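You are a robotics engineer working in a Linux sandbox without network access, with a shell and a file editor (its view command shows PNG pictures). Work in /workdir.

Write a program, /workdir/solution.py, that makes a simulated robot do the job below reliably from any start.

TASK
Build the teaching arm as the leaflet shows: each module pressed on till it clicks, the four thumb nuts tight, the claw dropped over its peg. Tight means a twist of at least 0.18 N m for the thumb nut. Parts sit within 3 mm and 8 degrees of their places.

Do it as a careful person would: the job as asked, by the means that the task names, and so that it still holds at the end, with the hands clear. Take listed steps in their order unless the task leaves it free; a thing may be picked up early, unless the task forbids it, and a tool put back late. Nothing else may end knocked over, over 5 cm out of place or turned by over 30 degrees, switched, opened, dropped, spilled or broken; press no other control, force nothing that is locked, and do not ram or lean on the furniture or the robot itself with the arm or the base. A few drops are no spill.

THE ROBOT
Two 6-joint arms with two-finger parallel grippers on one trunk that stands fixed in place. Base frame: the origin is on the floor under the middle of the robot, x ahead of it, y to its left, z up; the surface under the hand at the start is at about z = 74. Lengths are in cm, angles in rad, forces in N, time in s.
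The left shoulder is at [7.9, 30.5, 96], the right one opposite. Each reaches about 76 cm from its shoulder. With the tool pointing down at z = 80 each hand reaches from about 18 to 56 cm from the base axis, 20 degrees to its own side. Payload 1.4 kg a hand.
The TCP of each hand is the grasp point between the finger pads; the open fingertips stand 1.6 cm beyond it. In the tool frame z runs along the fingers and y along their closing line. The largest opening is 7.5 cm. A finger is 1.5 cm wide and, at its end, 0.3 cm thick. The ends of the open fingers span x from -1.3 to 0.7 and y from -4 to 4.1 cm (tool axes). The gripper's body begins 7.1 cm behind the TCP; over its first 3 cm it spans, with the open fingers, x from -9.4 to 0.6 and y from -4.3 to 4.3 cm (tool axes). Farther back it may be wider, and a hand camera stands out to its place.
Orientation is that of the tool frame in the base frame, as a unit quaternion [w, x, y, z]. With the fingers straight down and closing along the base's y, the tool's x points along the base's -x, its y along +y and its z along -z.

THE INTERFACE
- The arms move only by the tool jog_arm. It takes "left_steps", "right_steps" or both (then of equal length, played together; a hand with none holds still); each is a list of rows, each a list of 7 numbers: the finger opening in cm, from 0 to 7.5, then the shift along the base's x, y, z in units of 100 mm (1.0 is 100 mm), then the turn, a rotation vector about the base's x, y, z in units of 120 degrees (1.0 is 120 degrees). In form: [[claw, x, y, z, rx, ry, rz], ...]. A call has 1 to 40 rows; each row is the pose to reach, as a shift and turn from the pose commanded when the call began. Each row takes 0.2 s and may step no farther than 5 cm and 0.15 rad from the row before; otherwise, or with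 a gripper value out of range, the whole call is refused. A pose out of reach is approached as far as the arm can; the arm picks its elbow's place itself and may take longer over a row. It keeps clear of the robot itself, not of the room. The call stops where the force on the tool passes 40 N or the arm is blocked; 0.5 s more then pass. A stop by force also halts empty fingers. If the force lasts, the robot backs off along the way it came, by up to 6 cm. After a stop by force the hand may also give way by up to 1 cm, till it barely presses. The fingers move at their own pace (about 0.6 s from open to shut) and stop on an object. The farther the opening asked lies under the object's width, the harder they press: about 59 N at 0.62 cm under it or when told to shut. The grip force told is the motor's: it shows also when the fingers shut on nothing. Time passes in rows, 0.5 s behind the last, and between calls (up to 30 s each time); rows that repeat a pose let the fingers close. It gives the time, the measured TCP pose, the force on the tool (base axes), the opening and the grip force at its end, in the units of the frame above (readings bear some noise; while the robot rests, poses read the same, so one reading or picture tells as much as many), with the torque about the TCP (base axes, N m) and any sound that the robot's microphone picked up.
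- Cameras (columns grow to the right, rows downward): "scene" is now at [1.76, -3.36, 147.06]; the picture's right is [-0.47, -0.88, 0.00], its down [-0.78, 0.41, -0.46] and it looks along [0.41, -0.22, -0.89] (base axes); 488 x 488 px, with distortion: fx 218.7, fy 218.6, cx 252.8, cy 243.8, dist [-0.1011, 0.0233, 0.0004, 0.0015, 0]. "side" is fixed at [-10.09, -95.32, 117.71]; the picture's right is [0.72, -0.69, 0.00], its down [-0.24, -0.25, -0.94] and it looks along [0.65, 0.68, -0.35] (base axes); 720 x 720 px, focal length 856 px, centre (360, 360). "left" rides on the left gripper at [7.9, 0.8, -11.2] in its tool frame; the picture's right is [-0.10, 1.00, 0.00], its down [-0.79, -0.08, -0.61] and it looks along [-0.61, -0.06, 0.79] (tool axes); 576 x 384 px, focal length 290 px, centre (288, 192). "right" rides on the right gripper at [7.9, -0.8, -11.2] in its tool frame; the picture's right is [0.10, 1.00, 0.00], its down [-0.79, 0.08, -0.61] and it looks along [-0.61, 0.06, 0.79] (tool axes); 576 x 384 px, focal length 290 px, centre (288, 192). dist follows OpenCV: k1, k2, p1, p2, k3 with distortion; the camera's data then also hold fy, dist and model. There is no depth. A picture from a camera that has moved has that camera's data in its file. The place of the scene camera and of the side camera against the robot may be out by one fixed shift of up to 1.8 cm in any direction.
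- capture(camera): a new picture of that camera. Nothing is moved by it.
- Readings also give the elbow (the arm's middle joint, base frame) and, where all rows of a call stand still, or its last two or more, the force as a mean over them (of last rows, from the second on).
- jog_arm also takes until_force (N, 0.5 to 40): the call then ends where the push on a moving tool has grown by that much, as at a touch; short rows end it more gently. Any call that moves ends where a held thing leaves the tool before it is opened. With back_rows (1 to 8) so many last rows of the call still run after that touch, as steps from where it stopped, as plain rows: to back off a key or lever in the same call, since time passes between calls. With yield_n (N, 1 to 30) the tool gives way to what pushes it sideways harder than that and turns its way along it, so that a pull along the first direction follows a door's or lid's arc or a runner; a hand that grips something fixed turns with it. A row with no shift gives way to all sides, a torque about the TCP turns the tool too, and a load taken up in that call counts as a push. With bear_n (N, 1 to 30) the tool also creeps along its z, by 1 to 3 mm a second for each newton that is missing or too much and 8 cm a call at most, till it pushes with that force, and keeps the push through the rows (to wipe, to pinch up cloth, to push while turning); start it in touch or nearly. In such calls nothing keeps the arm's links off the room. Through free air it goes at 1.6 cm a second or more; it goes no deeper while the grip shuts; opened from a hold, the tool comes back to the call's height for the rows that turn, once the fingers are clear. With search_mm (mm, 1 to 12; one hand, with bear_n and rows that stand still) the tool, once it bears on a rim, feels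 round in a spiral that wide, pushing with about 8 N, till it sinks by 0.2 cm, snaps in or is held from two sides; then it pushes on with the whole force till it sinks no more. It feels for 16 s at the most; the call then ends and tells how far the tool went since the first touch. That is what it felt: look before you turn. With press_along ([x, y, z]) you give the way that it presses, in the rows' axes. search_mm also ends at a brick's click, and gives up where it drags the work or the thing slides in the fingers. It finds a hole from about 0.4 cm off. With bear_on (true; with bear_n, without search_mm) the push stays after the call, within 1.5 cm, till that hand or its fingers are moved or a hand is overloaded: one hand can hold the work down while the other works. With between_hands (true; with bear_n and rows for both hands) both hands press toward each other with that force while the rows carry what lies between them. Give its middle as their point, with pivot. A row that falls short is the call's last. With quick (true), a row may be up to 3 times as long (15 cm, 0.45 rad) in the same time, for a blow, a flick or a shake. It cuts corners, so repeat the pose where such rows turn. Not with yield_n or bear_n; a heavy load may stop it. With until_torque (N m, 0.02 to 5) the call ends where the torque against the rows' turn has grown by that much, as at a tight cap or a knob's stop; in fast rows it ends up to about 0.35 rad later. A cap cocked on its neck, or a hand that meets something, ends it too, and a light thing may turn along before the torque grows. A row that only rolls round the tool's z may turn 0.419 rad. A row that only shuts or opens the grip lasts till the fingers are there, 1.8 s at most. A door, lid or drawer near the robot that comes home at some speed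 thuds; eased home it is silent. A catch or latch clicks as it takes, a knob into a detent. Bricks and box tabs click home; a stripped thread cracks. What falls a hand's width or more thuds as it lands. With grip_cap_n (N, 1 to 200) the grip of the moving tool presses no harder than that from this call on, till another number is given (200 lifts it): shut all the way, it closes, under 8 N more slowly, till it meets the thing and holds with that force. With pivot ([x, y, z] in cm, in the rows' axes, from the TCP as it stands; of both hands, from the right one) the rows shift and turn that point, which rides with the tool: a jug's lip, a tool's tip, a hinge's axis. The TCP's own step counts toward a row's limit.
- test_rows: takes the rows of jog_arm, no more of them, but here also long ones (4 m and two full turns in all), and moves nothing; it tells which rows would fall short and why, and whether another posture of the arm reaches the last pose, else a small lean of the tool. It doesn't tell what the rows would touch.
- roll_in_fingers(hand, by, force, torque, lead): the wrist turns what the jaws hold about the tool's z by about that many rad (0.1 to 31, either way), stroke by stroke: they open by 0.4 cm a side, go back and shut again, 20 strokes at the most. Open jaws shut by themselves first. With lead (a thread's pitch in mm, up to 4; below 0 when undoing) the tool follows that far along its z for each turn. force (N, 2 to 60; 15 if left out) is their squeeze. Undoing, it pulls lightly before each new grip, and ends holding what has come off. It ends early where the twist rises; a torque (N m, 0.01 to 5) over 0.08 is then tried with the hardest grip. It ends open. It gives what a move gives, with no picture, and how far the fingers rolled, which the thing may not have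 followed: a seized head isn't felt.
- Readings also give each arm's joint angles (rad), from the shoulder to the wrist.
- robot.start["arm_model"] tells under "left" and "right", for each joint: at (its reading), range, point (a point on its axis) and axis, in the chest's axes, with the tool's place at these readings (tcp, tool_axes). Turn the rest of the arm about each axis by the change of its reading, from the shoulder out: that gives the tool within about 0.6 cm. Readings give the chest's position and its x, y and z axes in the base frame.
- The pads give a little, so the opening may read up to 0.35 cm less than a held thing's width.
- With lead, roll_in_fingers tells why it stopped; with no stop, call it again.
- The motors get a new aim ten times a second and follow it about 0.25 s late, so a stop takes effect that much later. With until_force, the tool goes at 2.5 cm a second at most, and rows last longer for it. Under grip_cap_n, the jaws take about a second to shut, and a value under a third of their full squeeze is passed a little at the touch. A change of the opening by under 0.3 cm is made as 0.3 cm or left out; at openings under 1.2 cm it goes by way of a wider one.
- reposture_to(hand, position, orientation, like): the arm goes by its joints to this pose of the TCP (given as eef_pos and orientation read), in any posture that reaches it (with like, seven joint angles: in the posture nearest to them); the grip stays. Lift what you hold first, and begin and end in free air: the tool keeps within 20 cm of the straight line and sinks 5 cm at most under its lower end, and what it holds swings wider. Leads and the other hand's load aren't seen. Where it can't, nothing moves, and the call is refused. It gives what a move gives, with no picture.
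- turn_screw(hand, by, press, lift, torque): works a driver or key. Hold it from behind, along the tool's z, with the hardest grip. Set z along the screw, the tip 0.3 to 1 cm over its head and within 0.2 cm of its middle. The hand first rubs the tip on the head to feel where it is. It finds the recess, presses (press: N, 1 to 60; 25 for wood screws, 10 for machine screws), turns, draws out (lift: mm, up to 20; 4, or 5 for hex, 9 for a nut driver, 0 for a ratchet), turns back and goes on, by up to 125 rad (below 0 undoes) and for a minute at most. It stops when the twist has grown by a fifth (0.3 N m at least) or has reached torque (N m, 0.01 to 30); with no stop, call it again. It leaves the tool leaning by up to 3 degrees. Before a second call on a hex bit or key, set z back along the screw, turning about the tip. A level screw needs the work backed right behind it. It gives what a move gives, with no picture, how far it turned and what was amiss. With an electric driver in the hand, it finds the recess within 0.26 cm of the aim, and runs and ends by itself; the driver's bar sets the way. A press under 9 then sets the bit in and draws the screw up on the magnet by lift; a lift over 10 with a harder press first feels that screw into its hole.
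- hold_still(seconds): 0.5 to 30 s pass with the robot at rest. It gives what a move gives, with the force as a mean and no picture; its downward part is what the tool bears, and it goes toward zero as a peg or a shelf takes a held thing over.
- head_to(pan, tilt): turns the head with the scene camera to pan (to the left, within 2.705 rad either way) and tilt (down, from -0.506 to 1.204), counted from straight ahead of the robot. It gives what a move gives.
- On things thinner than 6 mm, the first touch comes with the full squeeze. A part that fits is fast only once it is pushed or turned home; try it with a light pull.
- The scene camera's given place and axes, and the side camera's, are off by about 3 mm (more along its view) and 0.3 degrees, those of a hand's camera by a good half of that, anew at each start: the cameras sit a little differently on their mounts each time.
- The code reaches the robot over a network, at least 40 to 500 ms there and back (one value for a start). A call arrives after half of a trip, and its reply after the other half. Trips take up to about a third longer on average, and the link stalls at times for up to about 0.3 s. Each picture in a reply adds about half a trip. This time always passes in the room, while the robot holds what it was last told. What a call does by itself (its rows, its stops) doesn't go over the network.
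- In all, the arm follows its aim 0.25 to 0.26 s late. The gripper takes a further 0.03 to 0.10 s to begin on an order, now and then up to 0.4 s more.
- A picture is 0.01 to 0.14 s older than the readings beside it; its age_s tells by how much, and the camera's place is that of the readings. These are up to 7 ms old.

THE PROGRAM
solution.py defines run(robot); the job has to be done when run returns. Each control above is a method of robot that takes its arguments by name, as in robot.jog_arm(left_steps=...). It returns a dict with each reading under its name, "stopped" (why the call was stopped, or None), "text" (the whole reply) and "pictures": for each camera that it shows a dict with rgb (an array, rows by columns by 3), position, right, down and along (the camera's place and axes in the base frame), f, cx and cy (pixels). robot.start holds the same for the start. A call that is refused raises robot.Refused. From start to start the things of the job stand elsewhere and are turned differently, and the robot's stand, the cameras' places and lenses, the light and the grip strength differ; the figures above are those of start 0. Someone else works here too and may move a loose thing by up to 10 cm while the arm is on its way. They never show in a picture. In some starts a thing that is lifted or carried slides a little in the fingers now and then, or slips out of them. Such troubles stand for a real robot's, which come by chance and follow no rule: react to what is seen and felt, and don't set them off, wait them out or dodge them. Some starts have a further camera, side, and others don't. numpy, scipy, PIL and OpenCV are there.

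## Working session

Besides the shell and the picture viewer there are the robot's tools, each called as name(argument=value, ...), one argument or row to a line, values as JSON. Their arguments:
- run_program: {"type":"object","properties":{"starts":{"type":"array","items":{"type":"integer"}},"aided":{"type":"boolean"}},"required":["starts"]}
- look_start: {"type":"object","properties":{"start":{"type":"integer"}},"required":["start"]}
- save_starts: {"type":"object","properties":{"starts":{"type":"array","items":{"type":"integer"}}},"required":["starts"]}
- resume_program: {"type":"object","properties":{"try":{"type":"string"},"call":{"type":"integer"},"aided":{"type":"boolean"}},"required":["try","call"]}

Start 0 reads:
clock: 0.0
left_eef_pos: [30.35, 38.01, 96.04]
left_orientation: [-0.005, -0.004, 1.0, 0.003]
left_force: [-0.6, -0.4, -0.6]
left_ft_torque: [0.01, 0.02, 0.01]
left_finger_gap: 7.5
left_finger_force: 0.1
left_joint angles: [-0.271, 0.112, 0.0, 1.789, 1.251, 1.578, -0.262]
left_elbow: [10.8, 31.3, 122.19]
right_eef_pos: [32.24, -32.45, 98.9]
right_orientation: [0.003, -0.005, 1.0, 0.002]
right_force: [-0.9, 0.1, -0.4]
right_ft_torque: [0.0, 0.02, 0.05]
right_finger_gap: 7.5
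right_finger_force: 0.1
right_joint angles: [-0.082, 0.127, 0.0, 1.651, 1.354, 1.566, -0.093]
right_elbow: [11.3, -30.41, 122.2]
chest position: [0.0, 0.01, 95.99]
chest axes: [[1.0, -0.0004, 0.0], [0.0004, 1.0, 0.0], [0.0, 0.0, 1.0]]
head pan, tilt: [-0.485, 1.093]
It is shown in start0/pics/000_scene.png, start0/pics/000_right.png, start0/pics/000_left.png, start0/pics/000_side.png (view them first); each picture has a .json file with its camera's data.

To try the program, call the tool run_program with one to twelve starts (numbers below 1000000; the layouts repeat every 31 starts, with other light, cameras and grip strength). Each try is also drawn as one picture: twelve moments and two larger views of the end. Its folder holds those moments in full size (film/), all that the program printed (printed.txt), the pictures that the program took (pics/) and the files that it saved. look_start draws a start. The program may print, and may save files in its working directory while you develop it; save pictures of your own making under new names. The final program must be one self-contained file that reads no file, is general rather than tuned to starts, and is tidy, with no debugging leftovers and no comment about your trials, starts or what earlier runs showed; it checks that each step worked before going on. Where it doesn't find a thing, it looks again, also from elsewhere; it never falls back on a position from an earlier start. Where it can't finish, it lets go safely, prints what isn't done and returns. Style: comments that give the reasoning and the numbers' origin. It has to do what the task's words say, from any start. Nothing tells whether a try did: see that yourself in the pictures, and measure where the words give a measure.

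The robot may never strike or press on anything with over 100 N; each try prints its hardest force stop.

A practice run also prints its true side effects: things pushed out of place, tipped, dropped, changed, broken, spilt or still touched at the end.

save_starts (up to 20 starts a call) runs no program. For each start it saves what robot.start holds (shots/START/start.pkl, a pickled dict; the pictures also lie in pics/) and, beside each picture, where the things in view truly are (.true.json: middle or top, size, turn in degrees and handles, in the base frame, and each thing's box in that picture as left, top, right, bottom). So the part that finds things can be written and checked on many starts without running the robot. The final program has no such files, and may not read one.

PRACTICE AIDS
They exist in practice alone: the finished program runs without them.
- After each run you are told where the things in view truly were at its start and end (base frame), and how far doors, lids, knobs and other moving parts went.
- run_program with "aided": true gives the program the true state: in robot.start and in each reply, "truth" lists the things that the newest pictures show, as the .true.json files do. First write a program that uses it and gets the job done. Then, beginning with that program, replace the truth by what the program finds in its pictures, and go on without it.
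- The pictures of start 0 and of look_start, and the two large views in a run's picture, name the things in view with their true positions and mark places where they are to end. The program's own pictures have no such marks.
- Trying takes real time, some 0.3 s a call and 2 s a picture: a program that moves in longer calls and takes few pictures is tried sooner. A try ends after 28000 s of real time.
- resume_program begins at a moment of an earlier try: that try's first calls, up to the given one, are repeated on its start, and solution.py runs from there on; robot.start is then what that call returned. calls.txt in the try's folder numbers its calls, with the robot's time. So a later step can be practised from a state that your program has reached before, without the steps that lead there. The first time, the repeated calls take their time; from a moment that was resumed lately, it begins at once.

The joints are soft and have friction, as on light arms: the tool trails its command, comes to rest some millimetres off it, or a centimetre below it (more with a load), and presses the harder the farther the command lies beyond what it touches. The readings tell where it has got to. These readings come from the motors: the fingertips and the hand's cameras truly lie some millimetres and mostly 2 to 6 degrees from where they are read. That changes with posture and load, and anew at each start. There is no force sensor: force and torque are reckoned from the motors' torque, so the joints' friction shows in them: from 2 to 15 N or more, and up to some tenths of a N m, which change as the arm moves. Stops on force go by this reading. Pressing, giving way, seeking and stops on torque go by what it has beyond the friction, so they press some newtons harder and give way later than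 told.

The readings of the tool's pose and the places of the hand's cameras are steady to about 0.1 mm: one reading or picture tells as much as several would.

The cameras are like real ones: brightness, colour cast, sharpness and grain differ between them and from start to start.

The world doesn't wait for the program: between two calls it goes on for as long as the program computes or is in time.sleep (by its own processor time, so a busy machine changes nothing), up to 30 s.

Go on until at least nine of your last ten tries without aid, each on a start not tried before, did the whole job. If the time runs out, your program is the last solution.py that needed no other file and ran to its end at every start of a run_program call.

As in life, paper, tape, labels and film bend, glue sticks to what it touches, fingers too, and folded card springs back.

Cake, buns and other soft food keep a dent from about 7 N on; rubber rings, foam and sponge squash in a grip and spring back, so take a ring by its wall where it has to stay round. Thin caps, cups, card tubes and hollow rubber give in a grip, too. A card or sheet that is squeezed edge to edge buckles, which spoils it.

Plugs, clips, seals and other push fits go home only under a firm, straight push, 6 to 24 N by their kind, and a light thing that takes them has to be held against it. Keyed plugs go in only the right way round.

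```bash
cd /workdir; ls -laR . | head -50; nproc; free -g; python3 -c "import numpy, scipy, cv2, PIL; print(numpy.__version__, scipy.__version__, cv2.__version__, PIL.__version__)"; python3 --version; pip list 2>/dev/null
```

```text
.:
total 16
drwxr-xr-x  4 agent agent 4096 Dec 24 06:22 .
drwxr-xr-x 22 root  root  4096 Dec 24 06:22 ..
drwxr-xr-x  2 agent agent 4096 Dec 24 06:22 pics
drwxr-xr-x  3 agent agent 4096 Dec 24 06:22 start0

./pics:
total 8
drwxr-xr-x 2 agent agent 4096 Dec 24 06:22 .
drwxr-xr-x 4 agent agent 4096 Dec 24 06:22 ..

./start0:
total 12
drwxr-xr-x 3 agent agent 4096 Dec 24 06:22 .
drwxr-xr-x 4 agent agent 4096 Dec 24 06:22 ..
drwxr-xr-x 2 agent agent 4096 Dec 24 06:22 pics

./start0/pics:
total 1644
drwxr-xr-x 2 agent agent   4096 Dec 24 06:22 .
drwxr-xr-x 3 agent agent   4096 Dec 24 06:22 ..
-rw-r--r-- 1 agent agent    195 Jan  1  1970 000_left.json
-rw-r--r-- 1 agent agent 309176 Jan  1  1970 000_left.png
-rw-r--r-- 1 agent agent    194 Jan  1  1970 000_right.json
-rw-r--r-- 1 agent agent 309413 Jan  1  1970 000_right.png
-rw-r--r-- 1 agent agent    274 Jan  1  1970 000_scene.json
-rw-r--r-- 1 agent agent 308768 Jan  1  1970 000_scene.png
-rw-r--r-- 1 agent agent    197 Jan  1  1970 000_side.json
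-rw-r--r-- 1 agent agent 722862 Jan  1  1970 000_side.png
2
               total        used        free      shared  buff/cache   available
Mem:               3           0           3           0           0           3
Swap:              0           0           0
2.3.5 1.16.1 4.12.0 12.3.0
Python 3.13.15
```

View /workdir/start0/pics/000_scene.png

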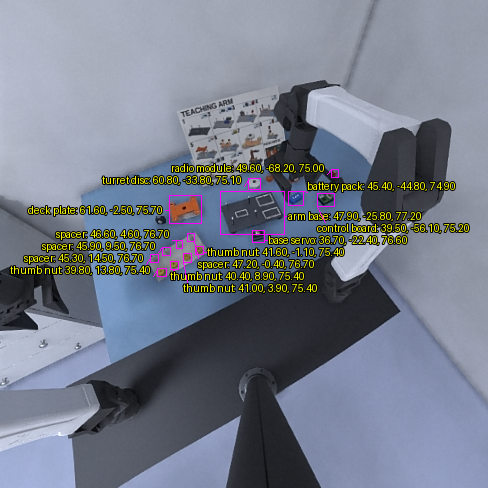

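View /workdir/start0/pics/000_right.png

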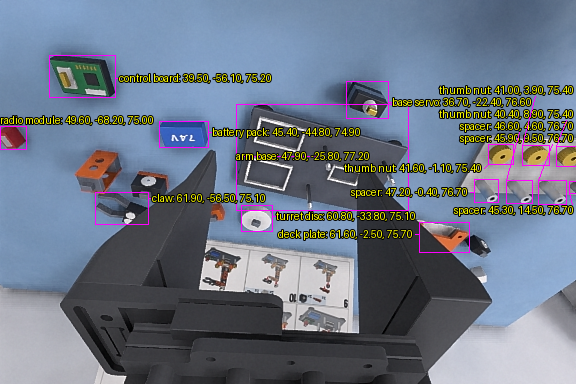

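View /workdir/start0/pics/000_left.png

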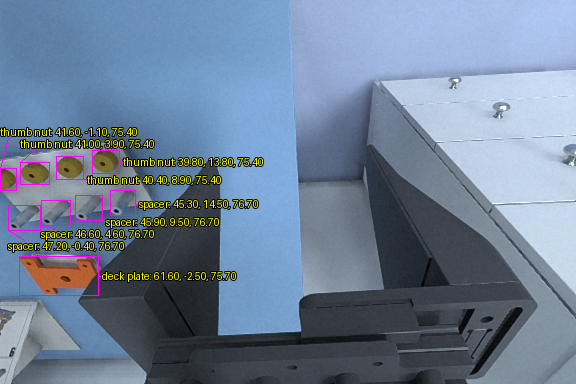

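View /workdir/start0/pics/000_side.png

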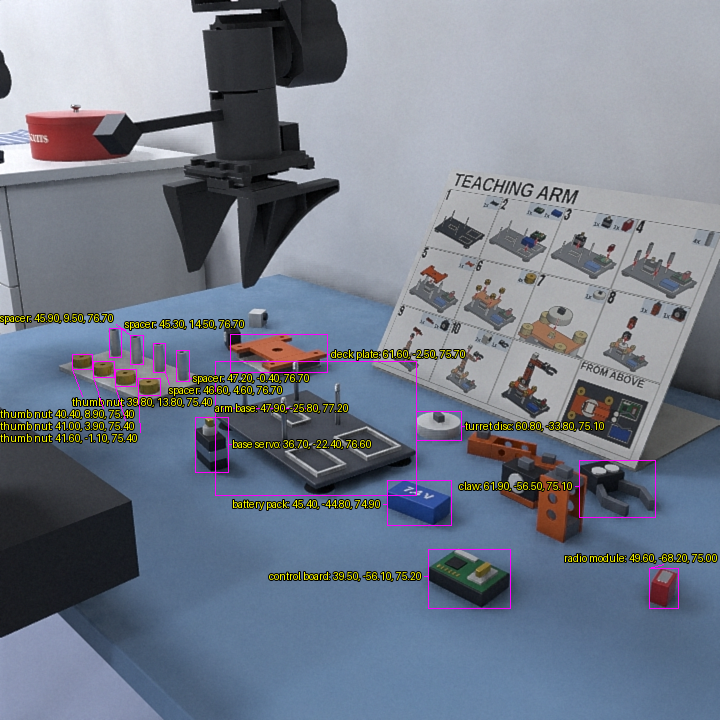

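save_starts(
  starts=[0,1,2,3,4,5,6,7,8,9,10,11,12,13,14,15,16,17,18,19],
)

```text
shots/0: start.pkl, pics/000_scene.true.json, pics/000_right.true.json, pics/000_left.true.json, pics/000_side.true.json
shots/1: start.pkl, pics/000_scene.true.json, pics/000_right.true.json, pics/000_left.true.json, pics/000_side.true.json
shots/2: start.pkl, pics/000_scene.true.json, pics/000_right.true.json, pics/000_left.true.json, pics/000_side.true.json
shots/3: start.pkl, pics/000_scene.true.json, pics/000_right.true.json, pics/000_left.true.json, pics/000_side.true.json
shots/4: start.pkl, pics/000_scene.true.json, pics/000_right.true.json, pics/000_left.true.json, pics/000_side.true.json
shots/5: start.pkl, pics/000_scene.true.json, pics/000_right.true.json, pics/000_left.true.json, pics/000_side.true.json
shots/6: start.pkl, pics/000_scene.true.json, pics/000_right.true.json, pics/000_left.true.json, pics/000_side.true.json
shots/7: start.pkl, pics/000_scene.true.json, pics/000_right.true.json, pics/000_left.true.json, pics/000_side.true.json
shots/8: start.pkl, pics/000_scene.true.json, pics/000_right.true.json, pics/000_left.true.json, pics/000_side.true.json
shots/9: start.pkl, pics/000_scene.true.json, pics/000_right.true.json, pics/000_left.true.json, pics/000_side.true.json
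shots/10: start.pkl, pics/000_scene.true.json, pics/000_right.true.json, pics/000_left.true.json, pics/000_side.true.json
shots/11: start.pkl, pics/000_scene.true.json, pics/000_right.true.json, pics/000_left.true.json, pics/000_side.true.json
shots/12: start.pkl, pics/000_scene.true.json, pics/000_right.true.json, pics/000_left.true.json, pics/000_side.true.json
shots/13: start.pkl, pics/000_scene.true.json, pics/000_right.true.json, pics/000_left.true.json, pics/000_side.true.json
shots/14: start.pkl, pics/000_scene.true.json, pics/000_right.true.json, pics/000_left.true.json, pics/000_side.true.json
shots/15: start.pkl, pics/000_scene.true.json, pics/000_right.true.json, pics/000_left.true.json, pics/000_side.true.json
shots/16: start.pkl, pics/000_scene.true.json, pics/000_right.true.json, pics/000_left.true.json, pics/000_side.true.json
shots/17: start.pkl, pics/000_scene.true.json, pics/000_right.true.json, pics/000_left.true.json, pics/000_side.true.json
shots/18: start.pkl, pics/000_scene.true.json, pics/000_right.true.json, pics/000_left.true.json, pics/000_side.true.json
shots/19: start.pkl, pics/000_scene.true.json, pics/000_right.true.json, pics/000_left.true.json, pics/000_side.true.json
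```

```bash
cd /workdir; cat start0/pics/*.json; ls -R | head -60
```

```text
{"position": [22.43, 38.71, 107.35], "right": [0.0896, 0.996, 0.0045], "down": [0.7934, -0.074, 0.6042], "along": [0.6022, -0.0506, -0.7967], "f": 289.8, "cx": 288.0, "cy": 192.0, "age_s": 0.124}{"position": [24.23, -33.4, 110.12], "right": [-0.1076, 0.9942, 0.005], "down": [0.781, 0.0813, 0.6193], "along": [0.6152, 0.0706, -0.7852], "f": 289.8, "cx": 288.0, "cy": 192.0, "age_s": 0.113}{"position": [1.76, -3.36, 147.06], "right": [-0.4673, -0.8841, 0.0], "down": [-0.7847, 0.4148, -0.4606], "along": [0.4072, -0.2153, -0.8876], "f": 218.7, "cx": 252.8, "cy": 243.8, "fy": 218.6, "dist": [-0.1011, 0.0233, 0.0004, 0.0015, 0], "model": "radial", "age_s": 0.103}{"position": [-10.09, -95.32, 117.71], "right": [0.7228, -0.691, 0.0], "down": [-0.2386, -0.2496, -0.9385], "along": [0.6485, 0.6784, -0.3453], "f": 856.5, "cx": 360.0, "cy": 360.0, "age_s": 0.104}.:
pics
shots
start0

./pics:

./shots:
0
1
10
11
12
13
14
15
16
17
18
19
2
3
4
5
6
7
8
9

./shots/0:
pics
start.pkl

./shots/0/pics:
000_left.json
000_left.png
000_left.true.json
000_right.json
000_right.png
000_right.true.json
000_scene.json
000_scene.png
000_scene.true.json
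000_side.json
000_side.png
000_side.true.json

./shots/1:
pics
start.pkl

./shots/1/pics:
000_left.json
000_left.png
000_left.true.json
000_right.json
000_right.png
000_right.true.json
000_scene.json
000_scene.png
```

save_starts(
  starts=[20,21,22,23,24,25,26,27,28,29,30],
)

```text
shots/20: start.pkl, pics/000_scene.true.json, pics/000_right.true.json, pics/000_left.true.json, pics/000_side.true.json
shots/21: start.pkl, pics/000_scene.true.json, pics/000_right.true.json, pics/000_left.true.json, pics/000_side.true.json
shots/22: start.pkl, pics/000_scene.true.json, pics/000_right.true.json, pics/000_left.true.json, pics/000_side.true.json
shots/23: start.pkl, pics/000_scene.true.json, pics/000_right.true.json, pics/000_left.true.json, pics/000_side.true.json
shots/24: start.pkl, pics/000_scene.true.json, pics/000_right.true.json, pics/000_left.true.json, pics/000_side.true.json
shots/25: start.pkl, pics/000_scene.true.json, pics/000_right.true.json, pics/000_left.true.json, pics/000_side.true.json
shots/26: start.pkl, pics/000_scene.true.json, pics/000_right.true.json, pics/000_left.true.json, pics/000_side.true.json
shots/27: start.pkl, pics/000_scene.true.json, pics/000_right.true.json, pics/000_left.true.json, pics/000_side.true.json
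shots/28: start.pkl, pics/000_scene.true.json, pics/000_right.true.json, pics/000_left.true.json, pics/000_side.true.json
shots/29: start.pkl, pics/000_scene.true.json, pics/000_right.true.json, pics/000_left.true.json, pics/000_side.true.json
shots/30: start.pkl, pics/000_scene.true.json, pics/000_right.true.json, pics/000_left.true.json, pics/000_side.true.json
```

```bash
cd /workdir; for f in shots/0/pics/*.true.json; do echo $f; cat $f; echo; done; python3 -c "
import pickle
d=pickle.load(open('shots/0/start.pkl','rb'))
for k,v in d.items():
    if k!='pictures': print(k, ':', v)
print({k:list(v.keys()) for k,v in d['pictures'].items()})
"
```

```text
shots/0/pics/000_left.true.json
{"time_s": 0.0, "things": [{"name": "arm base", "centre": [47.9, -25.8, 77.2], "size": [22.2, 13.4, 6.5], "yaw": -97.0, "tilt": 0, "foot_top_z": [74.0, 80.5]}, {"name": "battery pack", "centre": [45.4, -44.8, 74.9], "size": [5.6, 3.0, 1.9], "yaw": -82.0, "tilt": 0, "foot_top_z": [74.0, 75.9]}, {"name": "spacer", "centre": [45.3, 14.5, 76.7], "size": [1.4, 1.4, 3.8], "yaw": -83.0, "tilt": 0, "foot_top_z": [74.8, 78.6], "box": [110, 190, 135, 215]}, {"name": "spacer", "centre": [45.9, 9.5, 76.7], "size": [1.4, 1.4, 3.8], "yaw": -83.0, "tilt": 0, "foot_top_z": [74.8, 78.6], "box": [75, 195, 102, 220]}, {"name": "spacer", "centre": [46.6, 4.6, 76.7], "size": [1.4, 1.4, 3.8], "yaw": -83.0, "tilt": 0, "foot_top_z": [74.8, 78.6], "box": [41, 200, 70, 225]}, {"name": "spacer", "centre": [47.2, -0.4, 76.7], "size": [1.4, 1.4, 3.8], "yaw": -83.0, "tilt": 0, "foot_top_z": [74.8, 78.6], "box": [8, 205, 40, 230]}, {"name": "deck plate", "centre": [61.6, -2.5, 75.7], "size": [11.2, 9.4, 0.6], "yaw": -96.0, "tilt": 0, "foot_top_z": [75.4, 76.0], "box": [19, 256, 98, 295]}, {"name": "claw", "centre":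 [61.9, -56.5, 75.1], "size": [7.6, 5.2, 2.2], "yaw": -112.0, "tilt": 0, "foot_top_z": [74.0, 76.2]}, {"name": "control board", "centre": [39.5, -56.1, 75.2], "size": [5.6, 4.0, 2.4], "yaw": -87.0, "tilt": 0, "foot_top_z": [74.0, 76.4]}, {"name": "radio module", "centre": [49.6, -68.2, 75.0], "size": [1.4, 2.4, 2.0], "yaw": -79.0, "tilt": 0, "foot_top_z": [74.0, 76.0]}, {"name": "base servo", "centre": [36.7, -22.4, 76.6], "size": [4.0, 2.0, 5.3], "yaw": -101.0, "tilt": 0, "foot_top_z": [74.0, 79.3]}, {"name": "thumb nut", "centre": [39.8, 13.8, 75.4], "size": [2.6, 2.6, 1.3], "yaw": -83.0, "tilt": 0, "foot_top_z": [74.8, 76.1], "box": [92, 150, 119, 173]}, {"name": "thumb nut", "centre": [40.4, 8.9, 75.4], "size": [2.6, 2.6, 1.3], "yaw": -83.0, "tilt": 0, "foot_top_z": [74.8, 76.1], "box": [56, 156, 83, 179]}, {"name": "thumb nut", "centre": [41.0, 3.9, 75.4], "size": [2.6, 2.6, 1.3], "yaw": -83.0, "tilt": 0, "foot_top_z": [74.8, 76.1], "box": [20, 162, 49, 184]}, {"name": "thumb nut", "centre": [41.6, -1.1, 75.4], "size": [2.6, 2.6, 1.3], "yaw": -83.0, "tilt": 0, "foot_top_z": [74.8, 76.1], "box": [0, 168, 16, 190]}, {"name": "turret disc", "centre": [60.8, -33.8, 75.1], "size": [5.2, 5.2, 2.2], "yaw": -111.0, "tilt": 0, "foot_top_z": [74.0, 76.2]}]}
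shots/0/pics/000_right.true.json
{"time_s": 0.0, "things": [{"name": "arm base", "centre": [47.9, -25.8, 77.2], "size": [22.2, 13.4, 6.5], "yaw": -97.0, "tilt": 0, "foot_top_z": [74.0, 80.5], "box": [236, 104, 408, 210]}, {"name": "battery pack", "centre": [45.4, -44.8, 74.9], "size": [5.6, 3.0, 1.9], "yaw": -82.0, "tilt": 0, "foot_top_z": [74.0, 75.9], "box": [159, 121, 208, 147]}, {"name": "spacer", "centre": [45.3, 14.5, 76.7], "size": [1.4, 1.4, 3.8], "yaw": -83.0, "tilt": 0, "foot_top_z": [74.8, 78.6], "box": [569, 181, 576, 193]}, {"name": "spacer", "centre": [45.9, 9.5, 76.7], "size": [1.4, 1.4, 3.8], "yaw": -83.0, "tilt": 0, "foot_top_z": [74.8, 78.6], "box": [538, 180, 566, 204]}, {"name": "spacer", "centre": [46.6, 4.6, 76.7], "size": [1.4, 1.4, 3.8], "yaw": -83.0, "tilt": 0, "foot_top_z": [74.8, 78.6], "box": [506, 180, 532, 203]}, {"name": "spacer", "centre": [47.2, -0.4, 76.7], "size": [1.4, 1.4, 3.8], "yaw": -83.0, "tilt": 0, "foot_top_z": [74.8, 78.6], "box": [474, 179, 498, 202]}, {"name": "deck plate", "centre": [61.6, -2.5, 75.7], "size": [11.2, 9.4, 0.6], "yaw": -96.0, "tilt": 0, "foot_top_z": [75.4, 76.0], "box": [419, 222, 469, 252]}, {"name": "claw", "centre": [61.9, -56.5, 75.1], "size": [7.6, 5.2, 2.2], "yaw": -112.0, "tilt": 0, "foot_top_z": [74.0, 76.2], "box": [95, 192, 148, 224]}, {"name": "control board", "centre": [39.5, -56.1, 75.2], "size": [5.6, 4.0, 2.4], "yaw": -87.0, "tilt": 0, "foot_top_z": [74.0, 76.4], "box": [49, 55, 115, 97]}, {"name": "radio module", "centre": [49.6, -68.2, 75.0], "size": [1.4, 2.4, 2.0], "yaw": -79.0, "tilt": 0, "foot_top_z": [74.0, 76.0], "box": [0, 126, 26, 149]}, {"name": "base servo", "centre": [36.7, -22.4, 76.6], "size": [4.0, 2.0, 5.3], "yaw": -101.0, "tilt": 0, "foot_top_z": [74.0, 79.3], "box": [346, 81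, 388, 118]}, {"name": "thumb nut", "centre": [39.8, 13.8, 75.4], "size": [2.6, 2.6, 1.3], "yaw": -83.0, "tilt": 0, "foot_top_z": [74.8, 76.1]}, {"name": "thumb nut", "centre": [40.4, 8.9, 75.4], "size": [2.6, 2.6, 1.3], "yaw": -83.0, "tilt": 0, "foot_top_z": [74.8, 76.1], "box": [556, 146, 576, 166]}, {"name": "thumb nut", "centre": [41.0, 3.9, 75.4], "size": [2.6, 2.6, 1.3], "yaw": -83.0, "tilt": 0, "foot_top_z": [74.8, 76.1], "box": [522, 145, 549, 165]}, {"name": "thumb nut", "centre": [41.6, -1.1, 75.4], "size": [2.6, 2.6, 1.3], "yaw": -83.0, "tilt": 0, "foot_top_z": [74.8, 76.1], "box": [488, 144, 513, 164]}, {"name": "turret disc", "centre": [60.8, -33.8, 75.1], "size": [5.2, 5.2, 2.2], "yaw": -111.0, "tilt": 0, "foot_top_z": [74.0, 76.2], "box": [241, 205, 272, 231]}]}
shots/0/pics/000_scene.true.json
{"time_s": 0.0, "things": [{"name": "arm base", "centre": [47.9, -25.8, 77.2], "size": [22.2, 13.4, 6.5], "yaw": -97.0, "tilt": 0, "foot_top_z": [74.0, 80.5], "box": [220, 191, 284, 234]}, {"name": "battery pack", "centre": [45.4, -44.8, 74.9], "size": [5.6, 3.0, 1.9], "yaw": -82.0, "tilt": 0, "foot_top_z": [74.0, 75.9], "box": [288, 191, 303, 205]}, {"name": "spacer", "centre": [45.3, 14.5, 76.7], "size": [1.4, 1.4, 3.8], "yaw": -83.0, "tilt": 0, "foot_top_z": [74.8, 78.6], "box": [150, 254, 158, 262]}, {"name": "spacer", "centre": [45.9, 9.5, 76.7], "size": [1.4, 1.4, 3.8], "yaw": -83.0, "tilt": 0, "foot_top_z": [74.8, 78.6], "box": [162, 247, 170, 255]}, {"name": "spacer", "centre": [46.6, 4.6, 76.7], "size": [1.4, 1.4, 3.8], "yaw": -83.0, "tilt": 0, "foot_top_z": [74.8, 78.6], "box": [176, 240, 182, 248]}, {"name": "spacer", "centre": [47.2, -0.4, 76.7], "size": [1.4, 1.4, 3.8], "yaw": -83.0, "tilt": 0, "foot_top_z": [74.8, 78.6], "box": [187, 233, 194, 241]}, {"name":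 "deck plate", "centre": [61.6, -2.5, 75.7], "size": [11.2, 9.4, 0.6], "yaw": -96.0, "tilt": 0, "foot_top_z": [75.4, 76.0], "box": [169, 195, 201, 223]}, {"name": "claw", "centre": [61.9, -56.5, 75.1], "size": [7.6, 5.2, 2.2], "yaw": -112.0, "tilt": 0, "foot_top_z": [74.0, 76.2]}, {"name": "control board", "centre": [39.5, -56.1, 75.2], "size": [5.6, 4.0, 2.4], "yaw": -87.0, "tilt": 0, "foot_top_z": [74.0, 76.4], "box": [317, 193, 334, 206]}, {"name": "radio module", "centre": [49.6, -68.2, 75.0], "size": [1.4, 2.4, 2.0], "yaw": -79.0, "tilt": 0, "foot_top_z": [74.0, 76.0], "box": [331, 169, 338, 177]}, {"name": "base servo", "centre": [36.7, -22.4, 76.6], "size": [4.0, 2.0, 5.3], "yaw": -101.0, "tilt": 0, "foot_top_z": [74.0, 79.3], "box": [252, 230, 264, 242]}, {"name": "thumb nut", "centre": [39.8, 13.8, 75.4], "size": [2.6, 2.6, 1.3], "yaw": -83.0, "tilt": 0, "foot_top_z": [74.8, 76.1], "box": [157, 268, 166, 276]}, {"name": "thumb nut", "centre": [40.4, 8.9, 75.4], "size": [2.6, 2.6, 1.3], "yaw": -83.0, "tilt": 0, "foot_top_z": [74.8, 76.1], "box": [170, 261, 178, 269]}, {"name": "thumb nut", "centre": [41.0, 3.9, 75.4], "size": [2.6, 2.6, 1.3], "yaw": -83.0, "tilt": 0, "foot_top_z": [74.8, 76.1], "box": [183, 253, 191, 262]}, {"name": "thumb nut", "centre": [41.6, -1.1, 75.4], "size": [2.6, 2.6, 1.3], "yaw": -83.0, "tilt": 0, "foot_top_z": [74.8, 76.1], "box": [195, 246, 203, 254]}, {"name": "turret disc", "centre": [60.8, -33.8, 75.1], "size": [5.2, 5.2, 2.2], "yaw": -111.0, "tilt": 0, "foot_top_z": [74.0, 76.2], "box": [248, 178, 260, 189]}]}
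shots/0/pics/000_side.true.json
{"time_s": 0.0, "things": [{"name": "arm base", "centre": [47.9, -25.8, 77.2], "size": [22.2, 13.4, 6.5], "yaw": -97.0, "tilt": 0, "foot_top_z": [74.0, 80.5], "box": [215, 361, 416, 495]}, {"name": "battery pack", "centre": [45.4, -44.8, 74.9], "size": [5.6, 3.0, 1.9], "yaw": -82.0, "tilt": 0, "foot_top_z": [74.0, 75.9], "box": [387, 480, 451, 525]}, {"name": "spacer", "centre": [45.3, 14.5, 76.7], "size": [1.4, 1.4, 3.8], "yaw": -83.0, "tilt": 0, "foot_top_z": [74.8, 78.6], "box": [109, 328, 121, 357]}, {"name": "spacer", "centre": [45.9, 9.5, 76.7], "size": [1.4, 1.4, 3.8], "yaw": -83.0, "tilt": 0, "foot_top_z": [74.8, 78.6], "box": [130, 335, 143, 364]}, {"name": "spacer", "centre": [46.6, 4.6, 76.7], "size": [1.4, 1.4, 3.8], "yaw": -83.0, "tilt": 0, "foot_top_z": [74.8, 78.6], "box": [153, 343, 165, 372]}, {"name": "spacer", "centre": [47.2, -0.4, 76.7], "size": [1.4, 1.4, 3.8], "yaw": -83.0, "tilt": 0, "foot_top_z": [74.8, 78.6], "box": [176, 350, 189, 381]}, {"name": "deck plate", "centre": [61.6, -2.5, 75.7], "size": [11.2, 9.4, 0.6], "yaw": -96.0, "tilt": 0, "foot_top_z": [75.4, 76.0], "box": [230, 334, 327, 372]}, {"name": "claw", "centre": [61.9, -56.5, 75.1], "size": [7.6, 5.2, 2.2], "yaw": -112.0, "tilt": 0, "foot_top_z": [74.0, 76.2], "box": [579, 460, 655, 517]}, {"name": "control board", "centre": [39.5, -56.1, 75.2], "size": [5.6, 4.0, 2.4], "yaw": -87.0, "tilt": 0, "foot_top_z": [74.0, 76.4], "box": [428, 549, 510, 608]}, {"name": "radio module", "centre": [49.6, -68.2, 75.0], "size": [1.4, 2.4, 2.0], "yaw": -79.0, "tilt": 0, "foot_top_z": [74.0, 76.0], "box": [649, 568, 678, 608]}, {"name": "base servo", "centre": [36.7, -22.4, 76.6], "size": [4.0, 2.0, 5.3], "yaw": -101.0, "tilt": 0, "foot_top_z": [74.0, 79.3], "box": [195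, 417, 228, 472]}, {"name": "thumb nut", "centre": [39.8, 13.8, 75.4], "size": [2.6, 2.6, 1.3], "yaw": -83.0, "tilt": 0, "foot_top_z": [74.8, 76.1], "box": [72, 354, 92, 369]}, {"name": "thumb nut", "centre": [40.4, 8.9, 75.4], "size": [2.6, 2.6, 1.3], "yaw": -83.0, "tilt": 0, "foot_top_z": [74.8, 76.1], "box": [93, 361, 114, 377]}, {"name": "thumb nut", "centre": [41.0, 3.9, 75.4], "size": [2.6, 2.6, 1.3], "yaw": -83.0, "tilt": 0, "foot_top_z": [74.8, 76.1], "box": [115, 369, 136, 386]}, {"name": "thumb nut", "centre": [41.6, -1.1, 75.4], "size": [2.6, 2.6, 1.3], "yaw": -83.0, "tilt": 0, "foot_top_z": [74.8, 76.1], "box": [138, 378, 160, 395]}, {"name": "turret disc", "centre": [60.8, -33.8, 75.1], "size": [5.2, 5.2, 2.2], "yaw": -111.0, "tilt": 0, "foot_top_z": [74.0, 76.2], "box": [416, 411, 461, 440]}]}
stopped : None
text : clock: 0.0
left_eef_pos: [30.35, 38.01, 96.04]
left_orientation: [-0.005, -0.004, 1.0, 0.003]
left_force: [-0.6, -0.4, -0.6]
left_ft_torque: [0.01, 0.02, 0.01]
left_finger_gap: 7.5
left_finger_force: 0.1
left_joint angles: [-0.271, 0.112, 0.0, 1.789, 1.251, 1.578, -0.262]
left_elbow: [10.8, 31.3, 122.19]
right_eef_pos: [32.24, -32.45, 98.9]
right_orientation: [0.003, -0.005, 1.0, 0.002]
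right_force: [-0.9, 0.1, -0.4]
right_ft_torque: [0.0, 0.02, 0.05]
right_finger_gap: 7.5
right_finger_force: 0.1
right_joint angles: [-0.082, 0.127, 0.0, 1.651, 1.354, 1.566, -0.093]
right_elbow: [11.3, -30.41, 122.2]
chest position: [0.0, 0.01, 95.99]
chest axes: [[1.0, -0.0004, 0.0], [0.0004, 1.0, 0.0], [0.0, 0.0, 1.0]]
head pan, tilt: [-0.485, 1.093]
clock : 0.0
left_eef_pos : [30.35, 38.01, 96.04]
left_orientation : [-0.005, -0.004, 1.0, 0.003]
left_force : [-0.6, -0.4, -0.6]
left_ft_torque : [0.01, 0.02, 0.01]
left_finger_gap : 7.5
left_finger_force : 0.1
left_joint angles : [-0.271, 0.112, 0.0, 1.789, 1.251, 1.578, -0.262]
left_elbow : [10.8, 31.3, 122.19]
right_eef_pos : [32.24, -32.45, 98.9]
right_orientation : [0.003, -0.005, 1.0, 0.002]
right_force : [-0.9, 0.1, -0.4]
right_ft_torque : [0.0, 0.02, 0.05]
right_finger_gap : 7.5
right_finger_force : 0.1
right_joint angles : [-0.082, 0.127, 0.0, 1.651, 1.354, 1.566, -0.093]
right_elbow : [11.3, -30.41, 122.2]
chest position : [0.0, 0.01, 95.99]
chest axes : [[1.0, -0.0004, 0.0], [0.0004, 1.0, 0.0], [0.0, 0.0, 1.0]]
head pan, tilt : [-0.485, 1.093]
arm_model : {'left': {'at': [-0.26965, 0.11083, 0.0, 1.78844, 1.25123, 1.57778, -0.2611], 'range': [[-2.58309, 3.01942], [-1.53589, 2.05949], [0.0, 0.0], [0.03491, 3.05433], [-1.53589, 1.53589], [0.03491, 3.10669], [-2.05949, 2.05949]], 'point': [[6.0, 30.0, -4.09], [7.93, 30.53, 0.0], [7.93, 30.53, 0.0], [10.74, 31.31, 26.24], [34.96, 38.0, 24.01], [38.7, 39.04, 16.58], [34.86, 38.0, 13.08]], 'axis': [[0.0, 0.0, -1.0], [-0.2664, 0.9639, 0.0], [0.0, 0.0, 0.0], [-0.2664, 0.9639, 0.0], [-0.2664, 0.9639, 0.0], [0.9638, 0.2664, -0.0089], [0.0104, -0.0043, 0.9999]], 'slides': [False, False, False, False, False, False, False], 'tcp': [30.32, 38.02, 0.03], 'tool_axes': [[-0.9999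, -0.0085, 0.0104], [-0.0085, 1.0, 0.0044], [-0.0104, 0.0043, -0.9999]]}, 'right': {'at': [-0.08133, 0.12811, 0.0, 1.65161, 1.35472, 1.56521, -0.09198], 'range': [[-2.58309, 3.01942], [-1.53589, 2.05949], [0.0, 0.0], [0.03491, 3.05433], [-1.53589, 1.53589], [0.03491, 3.10669], [-2.05949, 2.05949]], 'point': [[6.0, -30.0, -4.09], [7.99, -30.16, 0.0], [7.99, -30.16, 0.0], [11.36, -30.43, 26.18], [36.48, -32.48, 26.97], [40.47, -32.81, 19.6], [36.56, -32.47, 16.04]], 'axis': [[0.0, 0.0, 1.0], [0.0812, 0.9967, 0.0], [0.0, 0.0, 0.0], [0.0812, 0.9967, 0.0], [0.0812, 0.9967, 0.0], [-0.9967, 0.0812, -0.007], [0.0074, 0.0051, -1.0]], 'slides': [False, False, False, False, False, False, False], 'tcp': [32.26, -32.45, 2.91], 'tool_axes': [[-0.9999, -0.0107, -0.0075], [-0.0107, 0.9999, 0.005], [0.0074, 0.0051, -1.0]]}}
{'scene': ['position', 'right', 'down', 'along', 'f', 'cx', 'cy', 'fy', 'dist', 'model', 'age_s', 'rgb'], 'right': ['position', 'right', 'down', 'along', 'f', 'cx', 'cy', 'age_s', 'rgb'], 'left': ['position', 'right', 'down', 'along', 'f', 'cx', 'cy', 'age_s', 'rgb'], 'side': ['position', 'right', 'down', 'along', 'f', 'cx', 'cy', 'age_s', 'rgb']}
```

```bash
cd /workdir; mkdir -p v; python3 -c "
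from PIL import Image
im=Image.open('shots/0/pics/000_side.png').crop((370,160,720,490)); im.resize((1400,1320),Image.LANCZOS).save('v/a.png')
im=Image.open('shots/0/pics/000_side.png').crop((40,290,720,630)); im.resize((1700,850),Image.LANCZOS).save('v/b.png')
"
```

```text
(no output)
```

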